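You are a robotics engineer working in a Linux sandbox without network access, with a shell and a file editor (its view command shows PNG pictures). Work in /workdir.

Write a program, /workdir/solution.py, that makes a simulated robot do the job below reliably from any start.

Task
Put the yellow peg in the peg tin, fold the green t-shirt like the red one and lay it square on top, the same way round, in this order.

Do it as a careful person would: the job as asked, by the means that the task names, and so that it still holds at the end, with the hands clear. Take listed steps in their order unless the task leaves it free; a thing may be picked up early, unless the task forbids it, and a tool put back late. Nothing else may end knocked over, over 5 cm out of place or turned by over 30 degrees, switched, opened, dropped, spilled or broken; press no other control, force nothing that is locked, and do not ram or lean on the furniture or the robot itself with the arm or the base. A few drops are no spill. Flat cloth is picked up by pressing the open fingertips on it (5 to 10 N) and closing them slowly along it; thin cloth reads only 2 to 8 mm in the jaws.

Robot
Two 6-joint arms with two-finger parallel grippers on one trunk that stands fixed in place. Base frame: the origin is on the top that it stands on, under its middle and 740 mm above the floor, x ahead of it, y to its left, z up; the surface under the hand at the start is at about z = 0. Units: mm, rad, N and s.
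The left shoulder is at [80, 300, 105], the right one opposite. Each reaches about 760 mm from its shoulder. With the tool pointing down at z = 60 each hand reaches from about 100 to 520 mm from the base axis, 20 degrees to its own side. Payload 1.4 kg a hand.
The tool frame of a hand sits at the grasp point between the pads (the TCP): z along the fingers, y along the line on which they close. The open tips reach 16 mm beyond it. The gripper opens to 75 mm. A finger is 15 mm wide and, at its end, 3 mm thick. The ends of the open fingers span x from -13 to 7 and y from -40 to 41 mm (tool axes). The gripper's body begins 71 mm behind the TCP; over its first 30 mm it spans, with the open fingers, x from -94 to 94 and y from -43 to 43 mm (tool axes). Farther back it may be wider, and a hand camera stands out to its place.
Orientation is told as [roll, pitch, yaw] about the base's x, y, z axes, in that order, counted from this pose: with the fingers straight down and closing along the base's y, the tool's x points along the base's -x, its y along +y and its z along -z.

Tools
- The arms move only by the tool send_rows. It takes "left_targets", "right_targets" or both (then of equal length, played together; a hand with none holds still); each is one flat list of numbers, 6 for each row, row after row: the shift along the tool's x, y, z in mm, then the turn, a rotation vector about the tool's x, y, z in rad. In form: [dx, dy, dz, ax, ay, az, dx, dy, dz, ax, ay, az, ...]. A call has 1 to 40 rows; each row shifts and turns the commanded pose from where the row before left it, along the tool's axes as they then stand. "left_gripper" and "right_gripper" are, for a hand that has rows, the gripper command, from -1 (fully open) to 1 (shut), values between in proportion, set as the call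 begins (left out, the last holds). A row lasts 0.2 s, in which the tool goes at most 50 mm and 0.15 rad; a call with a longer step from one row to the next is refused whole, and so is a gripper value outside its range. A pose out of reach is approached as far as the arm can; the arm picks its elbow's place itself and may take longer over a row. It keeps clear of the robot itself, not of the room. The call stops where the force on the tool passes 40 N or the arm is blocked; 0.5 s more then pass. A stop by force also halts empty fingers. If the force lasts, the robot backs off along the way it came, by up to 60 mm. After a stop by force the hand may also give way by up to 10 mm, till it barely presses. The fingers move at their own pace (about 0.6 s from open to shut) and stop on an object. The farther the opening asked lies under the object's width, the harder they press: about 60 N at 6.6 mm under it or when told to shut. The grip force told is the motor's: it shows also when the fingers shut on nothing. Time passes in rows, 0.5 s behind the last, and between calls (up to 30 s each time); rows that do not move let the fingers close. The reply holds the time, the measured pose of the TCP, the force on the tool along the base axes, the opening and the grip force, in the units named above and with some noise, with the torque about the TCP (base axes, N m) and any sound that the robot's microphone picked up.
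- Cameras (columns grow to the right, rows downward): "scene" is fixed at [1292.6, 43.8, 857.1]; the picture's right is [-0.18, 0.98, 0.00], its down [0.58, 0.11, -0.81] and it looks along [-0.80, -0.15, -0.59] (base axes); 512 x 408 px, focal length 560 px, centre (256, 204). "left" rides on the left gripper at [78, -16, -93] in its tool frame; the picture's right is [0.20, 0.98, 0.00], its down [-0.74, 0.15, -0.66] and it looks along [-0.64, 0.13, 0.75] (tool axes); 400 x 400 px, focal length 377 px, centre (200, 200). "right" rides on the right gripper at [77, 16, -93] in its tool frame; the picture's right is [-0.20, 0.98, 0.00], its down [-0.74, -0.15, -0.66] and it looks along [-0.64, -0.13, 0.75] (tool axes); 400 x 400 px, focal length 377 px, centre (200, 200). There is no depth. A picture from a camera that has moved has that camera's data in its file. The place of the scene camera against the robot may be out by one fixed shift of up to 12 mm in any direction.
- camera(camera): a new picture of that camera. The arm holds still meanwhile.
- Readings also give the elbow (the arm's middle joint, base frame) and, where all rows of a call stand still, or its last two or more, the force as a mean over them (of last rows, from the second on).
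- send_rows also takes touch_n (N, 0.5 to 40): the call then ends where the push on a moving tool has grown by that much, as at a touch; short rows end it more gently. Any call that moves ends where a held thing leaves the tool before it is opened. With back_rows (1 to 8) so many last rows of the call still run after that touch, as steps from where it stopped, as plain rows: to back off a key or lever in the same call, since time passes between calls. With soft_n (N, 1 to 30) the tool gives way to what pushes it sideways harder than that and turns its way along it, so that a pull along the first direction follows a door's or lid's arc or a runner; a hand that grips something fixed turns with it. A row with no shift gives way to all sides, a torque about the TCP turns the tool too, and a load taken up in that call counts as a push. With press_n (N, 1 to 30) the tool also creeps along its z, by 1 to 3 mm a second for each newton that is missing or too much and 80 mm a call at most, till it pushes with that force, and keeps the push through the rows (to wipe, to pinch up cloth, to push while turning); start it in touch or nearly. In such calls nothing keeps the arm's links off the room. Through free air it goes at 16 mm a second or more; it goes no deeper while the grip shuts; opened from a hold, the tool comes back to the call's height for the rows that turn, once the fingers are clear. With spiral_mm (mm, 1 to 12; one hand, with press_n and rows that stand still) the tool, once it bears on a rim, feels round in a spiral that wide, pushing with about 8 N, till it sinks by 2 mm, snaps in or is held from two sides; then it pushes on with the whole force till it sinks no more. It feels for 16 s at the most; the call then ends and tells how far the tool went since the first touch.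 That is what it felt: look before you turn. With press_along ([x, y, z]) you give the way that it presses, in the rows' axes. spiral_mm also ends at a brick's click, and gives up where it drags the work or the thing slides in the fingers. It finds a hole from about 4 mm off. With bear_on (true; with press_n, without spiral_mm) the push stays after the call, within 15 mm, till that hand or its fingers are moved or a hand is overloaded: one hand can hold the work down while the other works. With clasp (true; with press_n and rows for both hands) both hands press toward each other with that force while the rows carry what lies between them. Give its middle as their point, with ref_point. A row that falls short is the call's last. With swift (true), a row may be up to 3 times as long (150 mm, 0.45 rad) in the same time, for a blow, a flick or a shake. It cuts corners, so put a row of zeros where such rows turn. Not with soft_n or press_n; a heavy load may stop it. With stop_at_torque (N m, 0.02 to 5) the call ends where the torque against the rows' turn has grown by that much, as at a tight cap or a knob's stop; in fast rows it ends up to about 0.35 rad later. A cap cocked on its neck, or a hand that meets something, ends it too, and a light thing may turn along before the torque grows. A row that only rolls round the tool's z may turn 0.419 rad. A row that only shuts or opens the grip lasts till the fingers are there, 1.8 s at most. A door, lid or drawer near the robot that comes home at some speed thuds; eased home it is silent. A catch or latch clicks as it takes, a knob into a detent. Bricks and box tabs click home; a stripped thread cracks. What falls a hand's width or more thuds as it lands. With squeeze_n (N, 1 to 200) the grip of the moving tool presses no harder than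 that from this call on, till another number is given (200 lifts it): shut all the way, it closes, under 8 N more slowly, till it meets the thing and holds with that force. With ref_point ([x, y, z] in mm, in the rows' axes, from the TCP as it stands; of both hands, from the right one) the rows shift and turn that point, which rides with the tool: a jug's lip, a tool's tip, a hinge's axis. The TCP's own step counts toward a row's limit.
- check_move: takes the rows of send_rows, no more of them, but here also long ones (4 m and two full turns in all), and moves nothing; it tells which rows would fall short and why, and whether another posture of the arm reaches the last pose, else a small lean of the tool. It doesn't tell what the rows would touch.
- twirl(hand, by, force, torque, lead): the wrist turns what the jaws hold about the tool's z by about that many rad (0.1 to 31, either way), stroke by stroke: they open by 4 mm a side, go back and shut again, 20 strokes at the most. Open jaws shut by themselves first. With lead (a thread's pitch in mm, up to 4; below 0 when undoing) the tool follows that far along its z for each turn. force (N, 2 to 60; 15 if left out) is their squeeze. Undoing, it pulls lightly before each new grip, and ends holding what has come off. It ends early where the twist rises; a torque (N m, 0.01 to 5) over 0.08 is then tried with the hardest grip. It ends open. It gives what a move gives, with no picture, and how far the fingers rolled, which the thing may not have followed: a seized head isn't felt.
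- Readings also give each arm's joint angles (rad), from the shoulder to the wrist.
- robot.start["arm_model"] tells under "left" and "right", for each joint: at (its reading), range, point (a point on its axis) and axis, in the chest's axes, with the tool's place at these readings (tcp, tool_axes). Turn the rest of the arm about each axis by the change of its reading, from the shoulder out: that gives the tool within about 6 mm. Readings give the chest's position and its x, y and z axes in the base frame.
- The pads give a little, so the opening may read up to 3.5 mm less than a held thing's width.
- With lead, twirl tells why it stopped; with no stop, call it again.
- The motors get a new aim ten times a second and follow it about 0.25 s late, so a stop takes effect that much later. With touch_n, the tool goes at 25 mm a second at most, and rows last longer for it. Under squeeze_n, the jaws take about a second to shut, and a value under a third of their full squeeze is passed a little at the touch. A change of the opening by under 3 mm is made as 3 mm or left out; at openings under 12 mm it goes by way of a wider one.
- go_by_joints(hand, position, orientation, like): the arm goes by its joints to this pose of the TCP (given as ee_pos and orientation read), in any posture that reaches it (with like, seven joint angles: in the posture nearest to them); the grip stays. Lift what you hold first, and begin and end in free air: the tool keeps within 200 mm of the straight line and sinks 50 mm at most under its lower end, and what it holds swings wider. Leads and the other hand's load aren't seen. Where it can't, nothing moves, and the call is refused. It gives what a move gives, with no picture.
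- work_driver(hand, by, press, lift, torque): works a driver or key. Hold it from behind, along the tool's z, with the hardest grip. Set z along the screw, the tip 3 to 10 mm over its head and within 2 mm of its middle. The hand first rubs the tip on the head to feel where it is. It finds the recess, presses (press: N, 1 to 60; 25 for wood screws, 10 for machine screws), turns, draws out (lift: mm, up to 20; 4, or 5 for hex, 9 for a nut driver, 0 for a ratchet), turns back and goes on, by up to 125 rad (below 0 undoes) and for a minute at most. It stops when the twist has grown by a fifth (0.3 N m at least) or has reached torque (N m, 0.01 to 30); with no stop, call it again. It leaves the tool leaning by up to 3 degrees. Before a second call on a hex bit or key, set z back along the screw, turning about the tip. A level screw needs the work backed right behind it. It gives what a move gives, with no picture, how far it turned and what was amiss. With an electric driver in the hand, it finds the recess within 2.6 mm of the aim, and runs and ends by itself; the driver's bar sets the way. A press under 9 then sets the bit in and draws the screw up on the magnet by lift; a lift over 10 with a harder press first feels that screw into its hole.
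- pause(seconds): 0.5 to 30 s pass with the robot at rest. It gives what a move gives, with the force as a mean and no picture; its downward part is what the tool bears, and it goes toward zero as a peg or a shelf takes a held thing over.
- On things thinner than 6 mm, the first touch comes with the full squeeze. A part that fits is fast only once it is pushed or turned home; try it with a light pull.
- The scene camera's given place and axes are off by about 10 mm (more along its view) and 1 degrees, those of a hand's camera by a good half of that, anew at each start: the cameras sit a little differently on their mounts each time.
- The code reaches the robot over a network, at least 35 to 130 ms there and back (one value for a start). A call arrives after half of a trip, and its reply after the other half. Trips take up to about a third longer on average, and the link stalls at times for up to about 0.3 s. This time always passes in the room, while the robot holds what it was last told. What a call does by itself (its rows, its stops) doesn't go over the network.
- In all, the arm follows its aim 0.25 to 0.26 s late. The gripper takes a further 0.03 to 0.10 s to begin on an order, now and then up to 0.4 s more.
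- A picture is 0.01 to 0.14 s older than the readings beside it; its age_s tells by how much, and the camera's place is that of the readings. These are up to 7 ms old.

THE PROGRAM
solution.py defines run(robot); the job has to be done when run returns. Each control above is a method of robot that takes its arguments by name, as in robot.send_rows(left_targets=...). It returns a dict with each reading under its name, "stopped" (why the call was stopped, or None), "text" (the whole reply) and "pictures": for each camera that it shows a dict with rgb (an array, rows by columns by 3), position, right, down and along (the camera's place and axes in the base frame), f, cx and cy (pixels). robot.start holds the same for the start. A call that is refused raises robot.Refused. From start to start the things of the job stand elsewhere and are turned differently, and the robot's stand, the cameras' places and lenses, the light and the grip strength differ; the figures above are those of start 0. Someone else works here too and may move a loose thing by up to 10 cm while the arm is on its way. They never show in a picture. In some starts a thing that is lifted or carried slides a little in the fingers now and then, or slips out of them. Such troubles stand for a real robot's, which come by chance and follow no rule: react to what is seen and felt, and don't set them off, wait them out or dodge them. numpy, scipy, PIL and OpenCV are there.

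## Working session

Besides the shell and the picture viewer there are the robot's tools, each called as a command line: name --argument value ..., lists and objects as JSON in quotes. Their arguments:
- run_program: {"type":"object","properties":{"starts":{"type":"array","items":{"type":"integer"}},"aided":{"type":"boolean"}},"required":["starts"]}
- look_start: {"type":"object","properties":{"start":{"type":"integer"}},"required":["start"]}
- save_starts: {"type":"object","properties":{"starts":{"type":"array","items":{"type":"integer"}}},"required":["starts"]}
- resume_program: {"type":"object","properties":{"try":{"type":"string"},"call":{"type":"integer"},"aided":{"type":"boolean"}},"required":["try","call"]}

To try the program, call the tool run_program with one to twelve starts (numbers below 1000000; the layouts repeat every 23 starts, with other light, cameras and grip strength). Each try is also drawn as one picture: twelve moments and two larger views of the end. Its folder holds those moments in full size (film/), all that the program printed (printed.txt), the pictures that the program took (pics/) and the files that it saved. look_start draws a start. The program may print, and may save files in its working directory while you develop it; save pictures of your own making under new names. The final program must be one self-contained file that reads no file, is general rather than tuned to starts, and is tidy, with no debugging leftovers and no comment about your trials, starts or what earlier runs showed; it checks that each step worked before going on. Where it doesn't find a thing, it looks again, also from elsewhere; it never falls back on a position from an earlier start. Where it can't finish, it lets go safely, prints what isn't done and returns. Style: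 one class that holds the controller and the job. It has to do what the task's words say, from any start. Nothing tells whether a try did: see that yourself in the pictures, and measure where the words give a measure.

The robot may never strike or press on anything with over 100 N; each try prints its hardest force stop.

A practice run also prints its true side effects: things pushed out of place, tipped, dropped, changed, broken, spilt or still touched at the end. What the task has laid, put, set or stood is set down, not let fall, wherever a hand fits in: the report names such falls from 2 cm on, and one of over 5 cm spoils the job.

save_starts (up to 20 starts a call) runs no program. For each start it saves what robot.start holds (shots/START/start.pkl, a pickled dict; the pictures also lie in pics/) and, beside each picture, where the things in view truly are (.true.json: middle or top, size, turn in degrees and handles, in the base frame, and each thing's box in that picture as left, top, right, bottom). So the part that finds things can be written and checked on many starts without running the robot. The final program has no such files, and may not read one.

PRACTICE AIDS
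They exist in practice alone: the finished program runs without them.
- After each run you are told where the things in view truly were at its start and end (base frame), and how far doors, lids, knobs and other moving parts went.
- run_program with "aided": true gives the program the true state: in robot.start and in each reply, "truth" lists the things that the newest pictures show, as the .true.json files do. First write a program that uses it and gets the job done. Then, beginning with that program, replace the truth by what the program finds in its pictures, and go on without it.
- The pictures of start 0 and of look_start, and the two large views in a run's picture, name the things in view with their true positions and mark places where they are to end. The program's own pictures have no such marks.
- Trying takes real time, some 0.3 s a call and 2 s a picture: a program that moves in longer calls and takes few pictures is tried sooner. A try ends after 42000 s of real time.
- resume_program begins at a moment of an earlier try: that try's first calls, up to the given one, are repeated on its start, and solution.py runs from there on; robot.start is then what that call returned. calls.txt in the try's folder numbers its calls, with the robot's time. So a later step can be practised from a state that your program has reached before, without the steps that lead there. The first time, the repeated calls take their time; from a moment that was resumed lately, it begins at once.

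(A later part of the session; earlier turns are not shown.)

```bash
cd /workdir; ls; ls dev; ls runs | tail -30; wc -l dev/job.py solution.py; cat dev/exp_slide.py; cat dev/mk.sh; cat dev/tail.py
```

```text
dev
pics
runs
shots
solution.py
start0
view
__pycache__
base.py
cal.pkl
cal.py
cal2.pkl
cal2.py
cal3.pkl
cal3.py
cal4.py
cal5.py
cal6.py
cal7.py
calv.py
coll.pkl
coll.py
cross.py
draw.py
dry.py
exp_drag.py
exp_fold.py
exp_slide.py
fake.py
fin.py
fk.sh
job.py
job_023.py
job_024.py
job_025.py
job_027.py
kin.py
land.py
lay.py
layouts.pkl
lin.pkl
m2.py
mk.sh
mont.py
only_calib.py
outline.py
ov.py
ov2.py
p.py
pile.py
prep.pkl
prep.py
rect.py
rl.py
sh.py
show.sh
solution_025.py
stages.py
stiff.py
strip.py
tail.py
tile.py
tin2.py
tin3.py
tinset.py
tru.py
v.py
views.py
vis.py
025_start485
025_start486
025_start487
025_start490
025_start491
025_start492
025_start496
025_start497
025_start498
025_start499
025_start500
025_start503
026_start496
026_start497
026_start498
026_start499
026_start500
026_start503
027_start483
027_start484
027_start488
027_start489
027_start491
027_start493
027_start494
027_start498
027_start500
027_start501
027_start502
027_start504
   998 dev/job.py
  1086 solution.py
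  2084 total
RESUME = sorted(__import__('glob').glob('/workdir/runs/027_start%s/state_*.pkl' % re.search(r'start(\d+)', os.getcwd()).group(1)), key=lambda f: int(f.split('_')[-1][:-4]))[-1]
def check(s):
    s.measure_cloth(PILE_TOP)
    for k in range(2):
        turn = wrap(s.pile[2] - s.cloth[2]); s.say('OFF', local(s.pile, s.cloth[:2]).round(), -turn, s.size.round())
        goal = np.r_[s.pile[:2], s.cloth[2] + turn]
        s.slide([goal], (0, 0), s.facing('left', goal[:2], goal[2]), 2, PILE_TOP)
        s.say('OFF', local(s.pile, s.cloth[:2]).round(), -wrap(s.pile[2] - s.cloth[2]), s.size.round())
        break
Job.check_pile = check
#!/bin/bash
cd /workdir; cat dev/job.py dev/tail.py $1 > solution.py; python3 -c "compile(open('solution.py').read(),'s','exec')"


# ---- practice only
import os, sys, time, pickle, re, copy
class Dev(Job):
    def __init__(s, robot):
        sys.stdout = open('out.txt', 'w', buffering=1); s.t0 = time.time(); s.n = 0; s.log = []; s.stage = ''; s.truth = {}; s.pics = 0
        s.start = int(re.search(r'start(\d+)', os.getcwd()).group(1))
        class Proxy:
            start = robot.start; Refused = robot.Refused
            def __getattr__(p, name):
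                def call(**k):
                    r = getattr(robot, name)(**k); s.n += 1
                    for t in r.get('truth') or []: s.truth[t['name']] = t
                    e = dict(n=s.n, stage=s.stage, name=name, k={a: b for a, b in k.items() if 'targets' not in a}, r={a: b for a, b in r.items() if a != 'pictures'})
                    if name == 'camera': s.pics += 1; e['pic'] = s.pics
                    s.log.append(e); return r
                return call
        if RESUME:
            s.shirt_field = Job(type('R', (), {'start': pickle.load(open('/workdir/shots/3/start.pkl', 'rb'))})).shirt_field
            s.__dict__.update(pickle.load(open(RESUME, 'rb'))); s.robot = Proxy(); s.t0 = time.time(); s.log = []; s.pics = 0; s.readings = {**s.readings, **robot.start}; s.skip = s.stage
        else: s.skip = None; super().__init__(Proxy())
    def say(s, *a): print(f"#{s.n} t={s.readings['time']} w={time.time()-s.t0:.0f}", *a)
    def move(s, paths, gap=None, **k):
        ok = super().move(paths, gap, **k); who = sys._getframe(1).f_code.co_name
        if who != 'travel' or not ok:
            for h in paths:
                s.say(who, h, s.tip(h).round(), 'err', (s.tip(h) - s.tip(h, paths[h][-1])).round(), 'F', np.round(s.readings[h + '_contact_force']), 'gap', s.gap(h))
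        if not ok: s.say('!!', s.readings['stopped'], [l for l in s.readings['text'].split('\n') if 'reach' in l])
        snd = [l for l in s.readings['text'].split('\n') if 'sound' in l or 'heard' in l]
        if snd: s.say('!!', snd)
        if who in SCENE and s.stage[:3] in 'fol,lay' and paths and min(s.tip(h)[2] for h in paths) < 75: s.robot.camera(camera='scene'); s.tell()
        return ok
    def look(s, hand):
        shot = super().look(hand); p, R = s.camera_pose(shot); s.log[-1].update(p=p, R=R, f=shot.focal, cloth=copy.copy(s.cloth), size=copy.copy(s.size), pile=s.pile); return shot
    def survey(s, hand, target, slant, find, name, shots=()):
        def f(shots):
            r = find(shots); s.say('find', name, 'pic', s.pics, np.round(r[0], 1), round(r[1], 2)); return r
        r = super().survey(hand, target, slant, f, name, shots); t = s.truth.get({'the peg tin': 'peg tin', 'the yellow peg': 'yellow peg', 'the red shirt': 'folded red t-shirt'}.get(name, 'green t-shirt'), {})
        t and print('      truth', {k: v for k, v in t.items() if k in ('centre', 'yaw', 'tilt', 'neck', 'top_z', 'own_corners', 'foot_top_z')}); return r
    def fit_arms(s, shots):
        r = super().fit_arms(shots); s.say('calib', round(r, 1), s.cloth.round(1)); return r
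    def locate_sleeve(s, hand, first):
        r = super().locate_sleeve(hand, first); s.say('sleeve', s.cloth.round(1), 'other', round(r, 1)); return r
    def locate_neck(s, hand, neck):
        r = super().locate_neck(hand, neck); s.say('neck', hand, neck.round(1), None if r is None else (r - neck).round(1)); return r
    def locate_hem(s, neck):
        r = super().locate_hem(neck); s.say('hem', round(r, 1)); return r
    def tell(s):
        if 'truth' not in s.robot.start: return
        t = s.truth.get('green t-shirt')
        if t: s.say('TRUTH', t['neck'], t['own_corners'], t['centre'], t['top_z'])
    def measure_cloth(s, *a):
        super().measure_cloth(*a); s.tell()
    def find_tin(s, shots, *a):
        r = super().find_tin(shots, *a)
        if s.gap('right') < 30 and len(shots) == 1: s.say('held tin', r[0], round(r[1], 2))
        return r
    def check_pile(s):
        try: super().check_pile()
        finally:
            pickle.dump(dict(cloth=s.cloth, size=s.size, pile=s.pile), open('end.pkl', 'wb')); s.stage = 'side'
            try:
                a = np.r_[s.pile[:2], wrap(s.pile[2], 180)]; s.travel('left', s.reach('left', spot(a, (0, -120)), 135, attitude(a[2] + 90, 20))); s.look('left')
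            except RuntimeError: pass
    def steps(s):
        def wrapped(n, f):
            def g():
                if s.skip and s.skip != n: return
                s.skip = None; s.stage = n; s.say('=====', n)
                pickle.dump({k: v for k, v in s.__dict__.items() if k not in ('robot', 'log', 'shirt_field', 'readings')}|{'readings': {k: v for k, v in s.readings.items() if k != 'pictures'}}, open(f'state_{s.n}.pkl', 'wb'))
                try: f()
                finally: pickle.dump(s.log, open('log.pkl', 'wb'))
            return n, g
        return [wrapped(*x) for x in super().steps()]
RESUME = None
SCENE = ()
def run(robot): Dev(robot).run()
```

```bash
cd /workdir; sed -n 1,480p dev/job.py
```

```text
"""Put the yellow peg in its tin, fold the green t-shirt and lay it on the red one.

Lengths are in mm and headings in degrees. A place is (x, y, heading); (u, v)
are the coordinates along that heading and to its left. A shirt's heading runs
from its collar to its other end.

The arms and their cameras are first calibrated on the outline of the flat
shirt. Its sides are then folded in, its collar end is folded over to the hem,
and the packet is turned on the table and drawn up onto the pile.
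"""
from contextlib import suppress
from types import SimpleNamespace

import cv2
import numpy as np
from scipy.ndimage import map_coordinates
from scipy.optimize import least_squares, minimize
from scipy.spatial.transform import Rotation

HANDS = ("left", "right")
SIDE = {"left": 1, "right": -1}
JOINTS = [0, 1, 3, 4, 5, 6]
DOWN = np.diag([-1.0, 1.0, -1.0])
TIP = np.array([-3.0, 0.0, 16.0])
OPEN = 75

# Spread of an arm's errors: joint offsets, camera turn, camera shift, hand shift.
ERROR_SPREAD = np.r_[np.radians([0.5, 0.5, 0.6, 2.3, 1.3, 1.5] + [0.4] * 3), [3.5] * 3, [3.0] * 3]

# What the fingers hide in the right hand's picture, open and holding the peg.
FINGERS = (
    [(0, 212), (50, 160), (56, 144), (112, 144), (124, 190), (134, 280), (130, 352),
     (215, 360), (228, 400), (0, 400)],
    [(278, 108), (322, 94), (346, 94), (400, 142), (400, 400), (345, 400), (343, 325), (312, 315),
     (298, 220), (278, 155)],
)
HOLDING = ([(150, 0), (215, 0), (240, 140), (400, 330), (400, 400), (20, 400), (75, 270), (160, 170)],)

# The part of the table that is searched, as a grid.
CELL = 2.0
TABLE_X = np.arange(0, 740, CELL)
TABLE_Y = np.arange(-520, 780, CELL)

# Half the outline of the flat shirt, from the middle of its neck, and the things' sizes.
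HALF_SHIRT = np.array([
    (0, 0), (-2.2, 20.9), (-4.5, 31.1), (-8.6, 42.9), (-16.5, 53.5), (-6.7, 63.9), (-2.2, 72.6),
    (33.8, 162.6), (84.4, 249.3), (96.8, 260), (186.7, 203.5), (169.5, 166), (434.5, 166),
])
SHIRT = np.vstack([HALF_SHIRT, HALF_SHIRT[:0:-1] * (1, -1)])
SHIRT_LENGTH = 434.5
SHIRT_MIDDLE = np.array([SHIRT_LENGTH / 2, 0])
SLEEVE_GRIP = (137, 222)
FOLD_LINE = 86
LAYER = 1.4
PILE_TOP = 42
FOLDED = np.array([222.0, 184.0])
BESIDE = np.array([0.0, -225.0])
PEG = np.array([90.0, 16.0])
TIN = np.array([135.0, 110.0])
TIN_RIM, TIN_FLOOR = 35, 4


def wrap(angle, period=360):
    return (angle + period / 2) % period - period / 2


def turning(heading):
    c, s = np.cos(np.radians(heading)), np.sin(np.radians(heading))
    return np.array([[c, s], [-s, c]])


def spot(place, uv):
    """Table coordinates of points given in a place's own."""
    return place[:2] + np.asarray(uv, float) @ turning(place[2])


def local(place, xy):
    """A place's own coordinates of points on the table."""
    return (np.asarray(xy, float) - place[:2]) @ turning(place[2]).T


def distance(a, b):
    return np.hypot(*(a[:2] - b[:2]))


def bearing(vector):
    return np.degrees(np.arctan2(vector[1], vector[0]))


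def rectangle(size):
    return np.array([(1, 1), (-1, 1), (-1, -1), (1, -1)]) * size / 2


def about(axis, angle):
    x, y, z = axis
    cross = np.array([[0, -z, y], [z, 0, -x], [-y, x, 0]])
    return np.eye(3) + np.sin(angle) * cross + (1 - np.cos(angle)) * cross @ cross


def attitude(yaw, lean=0, tilt=0):
    """Tool axes: fingers leaning toward the yaw, and tilted about it toward its right."""
    return Rotation.from_euler("ZXY", [yaw, -tilt, -lean], degrees=True).as_matrix() @ DOWN


def arch(start, end, peak, count):
    """Points on the half ellipse from start (left out) to end."""
    start, end = np.array(start, float), np.array(end, float)
    angles = np.linspace(0, np.pi, count + 1)[1:]
    points = start + np.outer((1 - np.cos(angles)) / 2, end - start)
    points[:, 2] += (peak - points[:, 2]) * np.sin(angles)
    return list(points)


def filled(polygon, half, cell):
    """A square mask, reaching `half` from the origin, that is 1 inside the polygon."""
    middle = int(half / cell)
    mask = np.zeros((2 * middle + 1,) * 2, np.uint8)
    corners = np.round((polygon[:, ::-1] / cell + middle) * 16).astype(np.int32)
    return cv2.fillPoly(mask, [corners], 1, shift=4)


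def disc(radius):
    return cv2.getStructuringElement(cv2.MORPH_ELLIPSE, (2 * int(radius / CELL) + 1,) * 2)


def colours(rgb):
    """Masks of the things' colours, by ratios that bear changes of the light."""
    r, g, b = np.moveaxis(np.log(cv2.GaussianBlur(rgb, (0, 0), 0.8) + 4), -1, 0)
    greenness, blueness = 2 * g - r - b, b - r
    green = (r - g < -0.15) & (greenness > 0.3)
    return {
        "green": green,
        "red": (r - g > 0.55) & (greenness < -0.35),
        "yellow": (blueness < -0.6) & (greenness > 0.35),
        "grey": (blueness > -0.3) & (abs(greenness) < 0.15),
        "rim": (blueness - cv2.GaussianBlur(blueness, (0, 0), 4) > 0.05) & ~green,
    }


def green_edges(rgb):
    """Pixels (column, row) where green cloth borders on something reddish, such as wood."""
    blurred = cv2.GaussianBlur(rgb, (0, 0), 0.7)
    excess = blurred[..., 1] - blurred[..., 0]
    share = excess / (blurred[..., 1] + blurred[..., 0] + 10)
    points = []
    for axis, a, b in ((0, excess[:-1], excess[1:]), (1, excess[:, :-1], excess[:, 1:])):
        crossing = (a > 0) != (b > 0)
        found = np.argwhere(crossing).astype(float)
        found[:, axis] += a[crossing] / (a - b)[crossing]
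        points.append(found)
    points = np.vstack(points).T
    slopes = np.gradient(cv2.GaussianBlur(excess, (0, 0), 1.2))
    inward = np.array([map_coordinates(slope, points, order=1) for slope in slopes])
    inward /= np.linalg.norm(inward, axis=0) + 1e-9
    inside, near, far = (map_coordinates(share, points + k * inward, order=1) for k in (3, -3, -5))
    bluish = map_coordinates(blurred[..., 2] - blurred[..., 1], points + 3 * inward, order=1) > 0
    return points.T[(inside > 0.06) & (near < -0.05) & (far < -0.05) & ~bluish, ::-1]


class Job:
    """The controller of both arms and the job that it does with them."""

    def __init__(self, robot):
        self.robot = robot
        self.readings = robot.start
        self.arms = {hand: self.model_arm(hand) for hand in HANDS}
        for hand in HANDS:
            self.take_readings_as_command(hand)
        inside = filled(SHIRT - SHIRT_MIDDLE, 350, 0.5)
        self.shirt_field = 0.5 * (cv2.distanceTransform(1 - inside, cv2.DIST_L2, 0)
                                  - cv2.distanceTransform(inside, cv2.DIST_L2, 0))
        self.cloth = self.size = self.tin = self.pile = self.table_end = None

    # ------------------------------------------------------------ the arms' model

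    def model_arm(self, hand):
        start = self.robot.start
        given, chest = start["arm_model"][hand], np.array(start["chest position"])
        points = np.array(given["point"])[JOINTS] + chest
        axes = np.array(given["axis"])[JOINTS]
        axes /= np.linalg.norm(axes, axis=1)[:, None]
        tcp = np.array(given["tcp"]) + chest
        tool = Rotation.from_matrix(np.array(given["tool_axes"]).T).as_matrix()
        wrist = points[4] + axes[4] * ((points[5] - points[4]) @ axes[4])
        picture = start["pictures"][hand]
        arm = SimpleNamespace(
            at=np.array(given["at"])[JOINTS], limits=np.array(given["range"])[JOINTS],
            points=points, axes=axes, tcp=tcp, tool=tool, base=points[0, :2],
            wrist_to_tcp=tool.T @ (tcp - wrist),
            links=np.linalg.norm(np.diff([*points[1:4], wrist], axis=0), axis=1),
            sign=np.sign([axes[0, 2], 1, 1, 1, -axes[4] @ tool[:, 0], -axes[5] @ tool[:, 2]]),
            lens=tool.T @ (picture["position"] - tcp),
            lens_axes=tool.T @ np.array([picture[k] for k in ("right", "down", "along")]).T,
            error=np.zeros(len(ERROR_SPREAD)), shift=np.zeros(3))
        arm.zero = arm.at - arm.sign * self.link_angles(arm, tcp, tool)[0]
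        arm.home = arm.zero + arm.sign * self.link_angles(arm, (400, arm.base[1], 100), DOWN)[0]
        return arm

    @staticmethod
    def forward(arm, joints):
        """The TCP and the tool's axes that the joint angles give."""
        turn, shift = np.eye(3), np.zeros(3)
        for point, axis, angle in zip(arm.points, arm.axes, joints - arm.at):
            step = about(axis, angle)
            shift = shift + turn @ (point - step @ point)
            turn = turn @ step
        return turn @ arm.tcp + shift, turn @ arm.tool

    @staticmethod
    def link_angles(arm, tcp, tool):
        """The angles between the links for a pose, and how much more the arm could stretch."""
        upper, fore, last = arm.links
        wrist = tcp - tool @ arm.wrist_to_tcp
        out = wrist[:2] - arm.base
        swing = np.arctan2(out[1], out[0])
        m = about((0, 0, 1), -swing) @ tool @ DOWN
        pitch = np.arctan2(m[0, 2], m[2, 2])
        x = np.hypot(*out) - np.hypot(*(arm.points[1, :2] - arm.base)) + last * np.sin(pitch)
        z = wrist[2] - arm.points[1, 2] + last * np.cos(pitch)
        bend = np.arccos(np.clip((x * x + z * z - upper ** 2 - fore ** 2) / (2 * upper * fore), -1, 1))
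        rise = np.arctan2(x, z) - np.arctan2(fore * np.sin(bend), upper + fore * np.cos(bend))
        angles = [swing, rise, bend, pitch - rise - bend,
                  -np.arcsin(np.clip(m[1, 2], -1, 1)), np.arctan2(m[1, 0], m[1, 1])]
        return np.array(angles), upper + fore - np.hypot(x, z)

    def set_error(self, hand, error):
        arm = self.arms[hand]
        arm.error = error
        arm.shift = (self.forward(arm, arm.home)[0] + error[12:]
                     - self.forward(arm, arm.home + error[:6])[0])

    def true_pose(self, hand, joints):
        arm = self.arms[hand]
        tcp, tool = self.forward(arm, joints + arm.error[:6])
        return tcp + arm.shift, tool

    def solve(self, hand, tip, tool):
        """Joint angles that truly put the fingertips there, and their margin to the limits."""
        arm = self.arms[hand]
        angles, spare = self.link_angles(arm, tip - tool @ TIP - arm.shift, tool)
        joints = arm.zero + arm.sign * angles - arm.error[:6]
        return joints, min(*(joints - arm.limits[:, 0]), *(arm.limits[:, 1] - joints),
                           spare / 100 - 0.02)

    def reach(self, hand, xy, z, tool, inward=0.3):
        """Joint angles for a pose, leaning outward where it is far and inward near the base."""
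        out = xy - self.arms[hand].base
        radius = np.hypot(*out)
        axis = np.array([out[1], -out[0], 0]) / radius
        for lean in np.arange(min(0, inward * (radius - 230)), 70):
            joints, margin = self.solve(hand, np.r_[xy, z], about(axis, np.radians(lean)) @ tool)
            if margin > 0.07:
                return joints
        raise RuntimeError(f"the {hand} hand can't reach {np.round(np.r_[xy, z])}")

    def facing(self, hand, xy, heading):
        """That heading or its opposite, whichever points away from the arm's base."""
        outward = bearing(xy - self.arms[hand].base)
        return outward + wrap(heading - outward, 180)

    def joints(self, hand):
        return np.array(self.readings[f"{hand}_joint angles"])[JOINTS]

    def tip(self, hand, joints=None):
        tcp, tool = self.true_pose(hand, self.joints(hand) if joints is None else joints)
        return tcp + tool @ TIP

    def gap(self, hand):
        return self.readings[f"{hand}_finger_gap"]

    # ------------------------------------------------------------ moving

    def take_readings_as_command(self, hand):
        arm = self.arms[hand]
        arm.aim = self.joints(hand)
        arm.command = self.forward(arm, arm.aim)

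    def rows_to(self, hand, goal, count):
        """`count` rows from the command to the goal's joint angles, and the pose they end in."""
        arm = self.arms[hand]
        tcp, tool = arm.command
        rows = []
        for joints in np.linspace(arm.aim, goal, count + 1)[1:]:
            next_tcp, next_tool = self.forward(arm, joints)
            rows.append(np.r_[tool.T @ (next_tcp - tcp),
                              Rotation.from_matrix(tool.T @ next_tool).as_rotvec()])
            tcp, tool = next_tcp, next_tool
        return np.array(rows), (tcp, tool)

    def move(self, paths, gap=None, step=46, turn=0.14, **options):
        """Lead hands together through their lists of joint angles; False if stopped short."""
        rows = {hand: [] for hand in paths}
        for goals in zip(*paths.values()):
            count, excess = 1, np.inf
            while excess > 1:
                legs = {hand: self.rows_to(hand, goal, count) for hand, goal in zip(paths, goals)}
                excess = max((np.linalg.norm(leg.reshape(-1, 2, 3), axis=2) / (step, turn)).max()
                             for leg, _ in legs.values())
                count = int(count * excess) + 1
            for (hand, (leg, pose)), goal in zip(legs.items(), goals):
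                rows[hand] += leg.tolist()
                self.arms[hand].aim, self.arms[hand].command = goal, pose
        for first in range(0, max(map(len, rows.values())), 40):
            call = dict(options)
            for hand in paths:
                call[f"{hand}_targets"] = sum(rows[hand][first:first + 40], [])
                if gap is not None:
                    call[f"{hand}_gripper"] = 1 - 2 * gap / OPEN
            self.readings = self.robot.send_rows(**call)
            if self.readings["stopped"] or "out of reach" in self.readings["text"]:
                for hand in paths:
                    self.take_readings_as_command(hand)
                return False
        return True

    def travel(self, hand, goal, gap=OPEN):
        """Go through free air, on a way that is no lower than its ends."""
        for _ in range(2):
            start = self.arms[hand].aim
            floor = min(self.tip(hand, start)[2], self.tip(hand, goal)[2], 130) - 5
            shares = np.linspace(0, 1, 9)[1:, None]
            for raised in np.arange(0, 0.6, 0.1):
                way = start + shares * (goal - start)
                way[:, 1] -= raised * np.sin(np.pi * shares[:, 0])
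                if min(self.tip(hand, joints)[2] for joints in way) > floor:
                    break
            if self.move({hand: list(way) if raised else [goal]}, gap):
                return
        raise RuntimeError(f"the {hand} arm is blocked on its way")

    def rise(self, hand, z, gap=None):
        """Take the load off the hand where it stands and lift it straight up."""
        here, tip = self.joints(hand), self.tip(hand)
        tool = self.true_pose(hand, here)[1]
        heights = np.linspace(tip[2], max(z, tip[2]), 4)[1:]
        self.move({hand: [here] + [self.reach(hand, tip[:2], h, tool, 0) for h in heights]}, gap)

    def let_go(self, hand, height=130):
        """Lower what the hand still holds till it touches, open the fingers and lift them clear."""
        tip, tool = self.tip(hand), self.true_pose(hand, self.joints(hand))[1]
        if self.holds(hand) and tip[2] > 25:
            self.move({hand: [self.reach(hand, tip[:2], 12, tool, 0)]}, step=10, touch_n=12)
        self.move({hand: [self.joints(hand)] * 3}, np.clip(self.gap(hand), 30, OPEN), squeeze_n=200)
        self.rise(hand, height)

    def overview(self, hand, target, roll, slant):
        """Joint angles from which the hand's camera sees the target from as high as it can."""
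        arm = self.arms[hand]
        sight = arm.lens_axes @ (0, -0.15, 1) / np.hypot(0.15, 1)

        def cost(joints):
            tcp, tool = self.true_pose(hand, joints)
            lens = tcp + tool @ arm.lens
            ray = np.r_[target, 0] - lens
            ray /= np.linalg.norm(ray)
            return (-lens[2] + 30000 * np.sum((ray - tool @ sight) ** 2)
                    + 2 * max(0, np.degrees(np.arccos(-ray[2])) - slant) ** 2)

        swing = np.radians(bearing(target - arm.base))
        guess = [-swing - 0.45 * roll, -0.2, 1.3, 1.45, 1.57 - 0.6 * roll, 2.0 * roll]
        return minimize(cost, guess, bounds=arm.limits + (0.08, -0.08), options={"maxiter": 60}).x

    def park(self, hand):
        self.travel(hand, self.overview(hand, np.array([410.0, SIDE[hand] * 420]), -1, 25))

    # ------------------------------------------------------------ seeing

    def look(self, hand):
        """Take a picture with the hand's camera."""
        picture = self.robot.camera(camera=hand)["pictures"][hand]
        joints = self.joints(hand)
        tcp, tool = self.forward(self.arms[hand], joints)
        rgb = picture["rgb"].astype(np.float32)
        shot = SimpleNamespace(
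            hand=hand, joints=joints, focal=picture["f"], colours=colours(rgb),
            centre=np.array([picture["cx"], picture["cy"]]) - 0.5,
            lens=tool.T @ (picture["position"] - tcp),
            axes=tool.T @ np.array([picture[k] for k in ("right", "down", "along")]).T)
        hidden = [np.array(part, np.int32) for part in (FINGERS if self.gap(hand) > 60 else HOLDING)]
        shot.clear = cv2.fillPoly(np.ones(rgb.shape[:2], np.float32), hidden, 0)[:, ::-SIDE[hand]]
        edges = green_edges(rgb)
        edges = edges[shot.clear[edges[:, 1].astype(int), edges[:, 0].astype(int)] > 0]
        edges = edges[self.rays(shot, edges)[1][:, 2] < -0.35]
        shot.edges = edges[self.on_plane(shot, edges, 0)[:, 0] < TABLE_X[-1]]
        return shot

    def look_from_above(self, hand, target, roll, slant):
        self.travel(hand, self.overview(hand, np.array(target, float), roll, slant))
        return self.look(hand)

    def look_from_near(self, hand, xy, z, yaw):
        self.travel(hand, self.reach(hand, xy, z, attitude(yaw)))
        return self.look(hand)

    def survey(self, hand, target, slant, find, name, shots=()):
        """Look from one side after another till `find` is sure; its result and the pictures.

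        `find` gives a place and a score, which is 1 or more where it is sure.
        """
        shots = list(shots)
        side = SIDE[hand]
        views = [(np.add(target, offset), roll)
                 for offset in ((0, 0), (80, 0), (0, side * 110), (-80, 0), (0, -side * 110))
                 for roll in (side, -side)]
        while True:
            place, score = find(shots[-2:]) if shots else (None, 0)
            if score >= 1:
                return place, shots[-2:]
            if not views:
                raise RuntimeError(f"can't make out {name}")
            aim, roll = views.pop(0)
            if score > 0.7 and len(shots) % 4 in (1, 2):
                aim = place[:2]
            with suppress(RuntimeError):
                shots.append(self.look_from_above(hand, aim, roll, slant))

    def camera_pose(self, shot):
        error = self.arms[shot.hand].error
        tcp, tool = self.true_pose(shot.hand, shot.joints)
        return (tcp + tool @ (shot.lens + error[9:12]),
                tool @ Rotation.from_rotvec(error[6:9]).as_matrix() @ shot.axes)

    def rays(self, shot, pixels):
        lens, axes = self.camera_pose(shot)
        return lens, np.c_[(pixels - shot.centre) / shot.focal, np.ones(len(pixels))] @ axes.T

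    def on_plane(self, shot, pixels, z):
        lens, rays = self.rays(shot, pixels)
        return lens[:2] + rays[:, :2] * (z - lens[2]) / rays[:, 2:]

    def evidence(self, shots, colour, z):
        """A map of the table: 1 where the colour shows at that height, -1 where not, 0 unseen."""
        x, y = np.meshgrid(TABLE_X, TABLE_Y, indexing="ij")
        total = np.zeros(x.shape, np.float32)
        for shot in shots:
            lens, axes = self.camera_pose(shot)
            seen = (np.dstack([x, y, np.full(x.shape, z)]) - lens) @ axes
            pixels = shot.centre + shot.focal * seen[..., :2] / np.maximum(seen[..., 2:], 1)
            votes = np.where(shot.colours[colour], shot.clear, -shot.clear)
            total += cv2.remap(votes, pixels.astype(np.float32), None, cv2.INTER_LINEAR)
        return np.clip(total, -1, 1)

    @staticmethod
    def match(evidence, outline, headings, rim=12, hollow=False):
        """The place where a solid or hollow shape fits a map best, and how well: 1 at the most."""
        if hollow:
            evidence = cv2.dilate(np.maximum(evidence, 0), disc(2))
        else:
            evidence = cv2.morphologyEx(evidence, cv2.MORPH_CLOSE, disc(22)) / 2
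        half = np.linalg.norm(outline, axis=1).max() + rim + CELL
        best = (None, -np.inf)
        for heading in headings:
            inside = filled(outline @ turning(heading), half, CELL).astype(np.float32)
            around = cv2.dilate(inside, disc(rim)) - cv2.dilate(inside, disc(4 * hollow))
            if hollow:
                inside -= cv2.erode(inside, disc(2))
            kernel = inside / inside.sum() - around / around.sum()
            score = cv2.filter2D(evidence, -1, kernel, borderType=cv2.BORDER_CONSTANT)
            i, j = np.unravel_index(score.argmax(), score.shape)
            if score[i, j] > best[1]:
                best = (np.array([TABLE_X[i], TABLE_Y[j], heading]), float(score[i, j]))
        return best

    @staticmethod
    def sample(evidence, place, size):
        """A map's values over a rectangle at a place, as rows along its heading."""
        u, v = np.meshgrid(*(np.linspace(-0.5, 0.5, 21) * side for side in size), indexing="ij")
        cells = (spot(place, np.dstack([u, v])) - (TABLE_X[0], TABLE_Y[0])) / CELL
        return map_coordinates(evidence, np.moveaxis(cells, -1, 0), order=1)

    def off_shirt(self, place, points):
        """How far points lie outside the outline of the flat shirt."""
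        cells = 2 * (local(place, points) - SHIRT_MIDDLE).T + len(self.shirt_field) // 2
        return map_coordinates(self.shirt_field, cells, order=1, mode="nearest")

    def fit_shirt(self, place, points):
        """The place near the given one where the flat shirt's outline runs through the points."""
        for scale in (8, 2):
            place = least_squares(self.off_shirt, place, args=(points,), loss="cauchy", f_scale=scale).x
        return place
```

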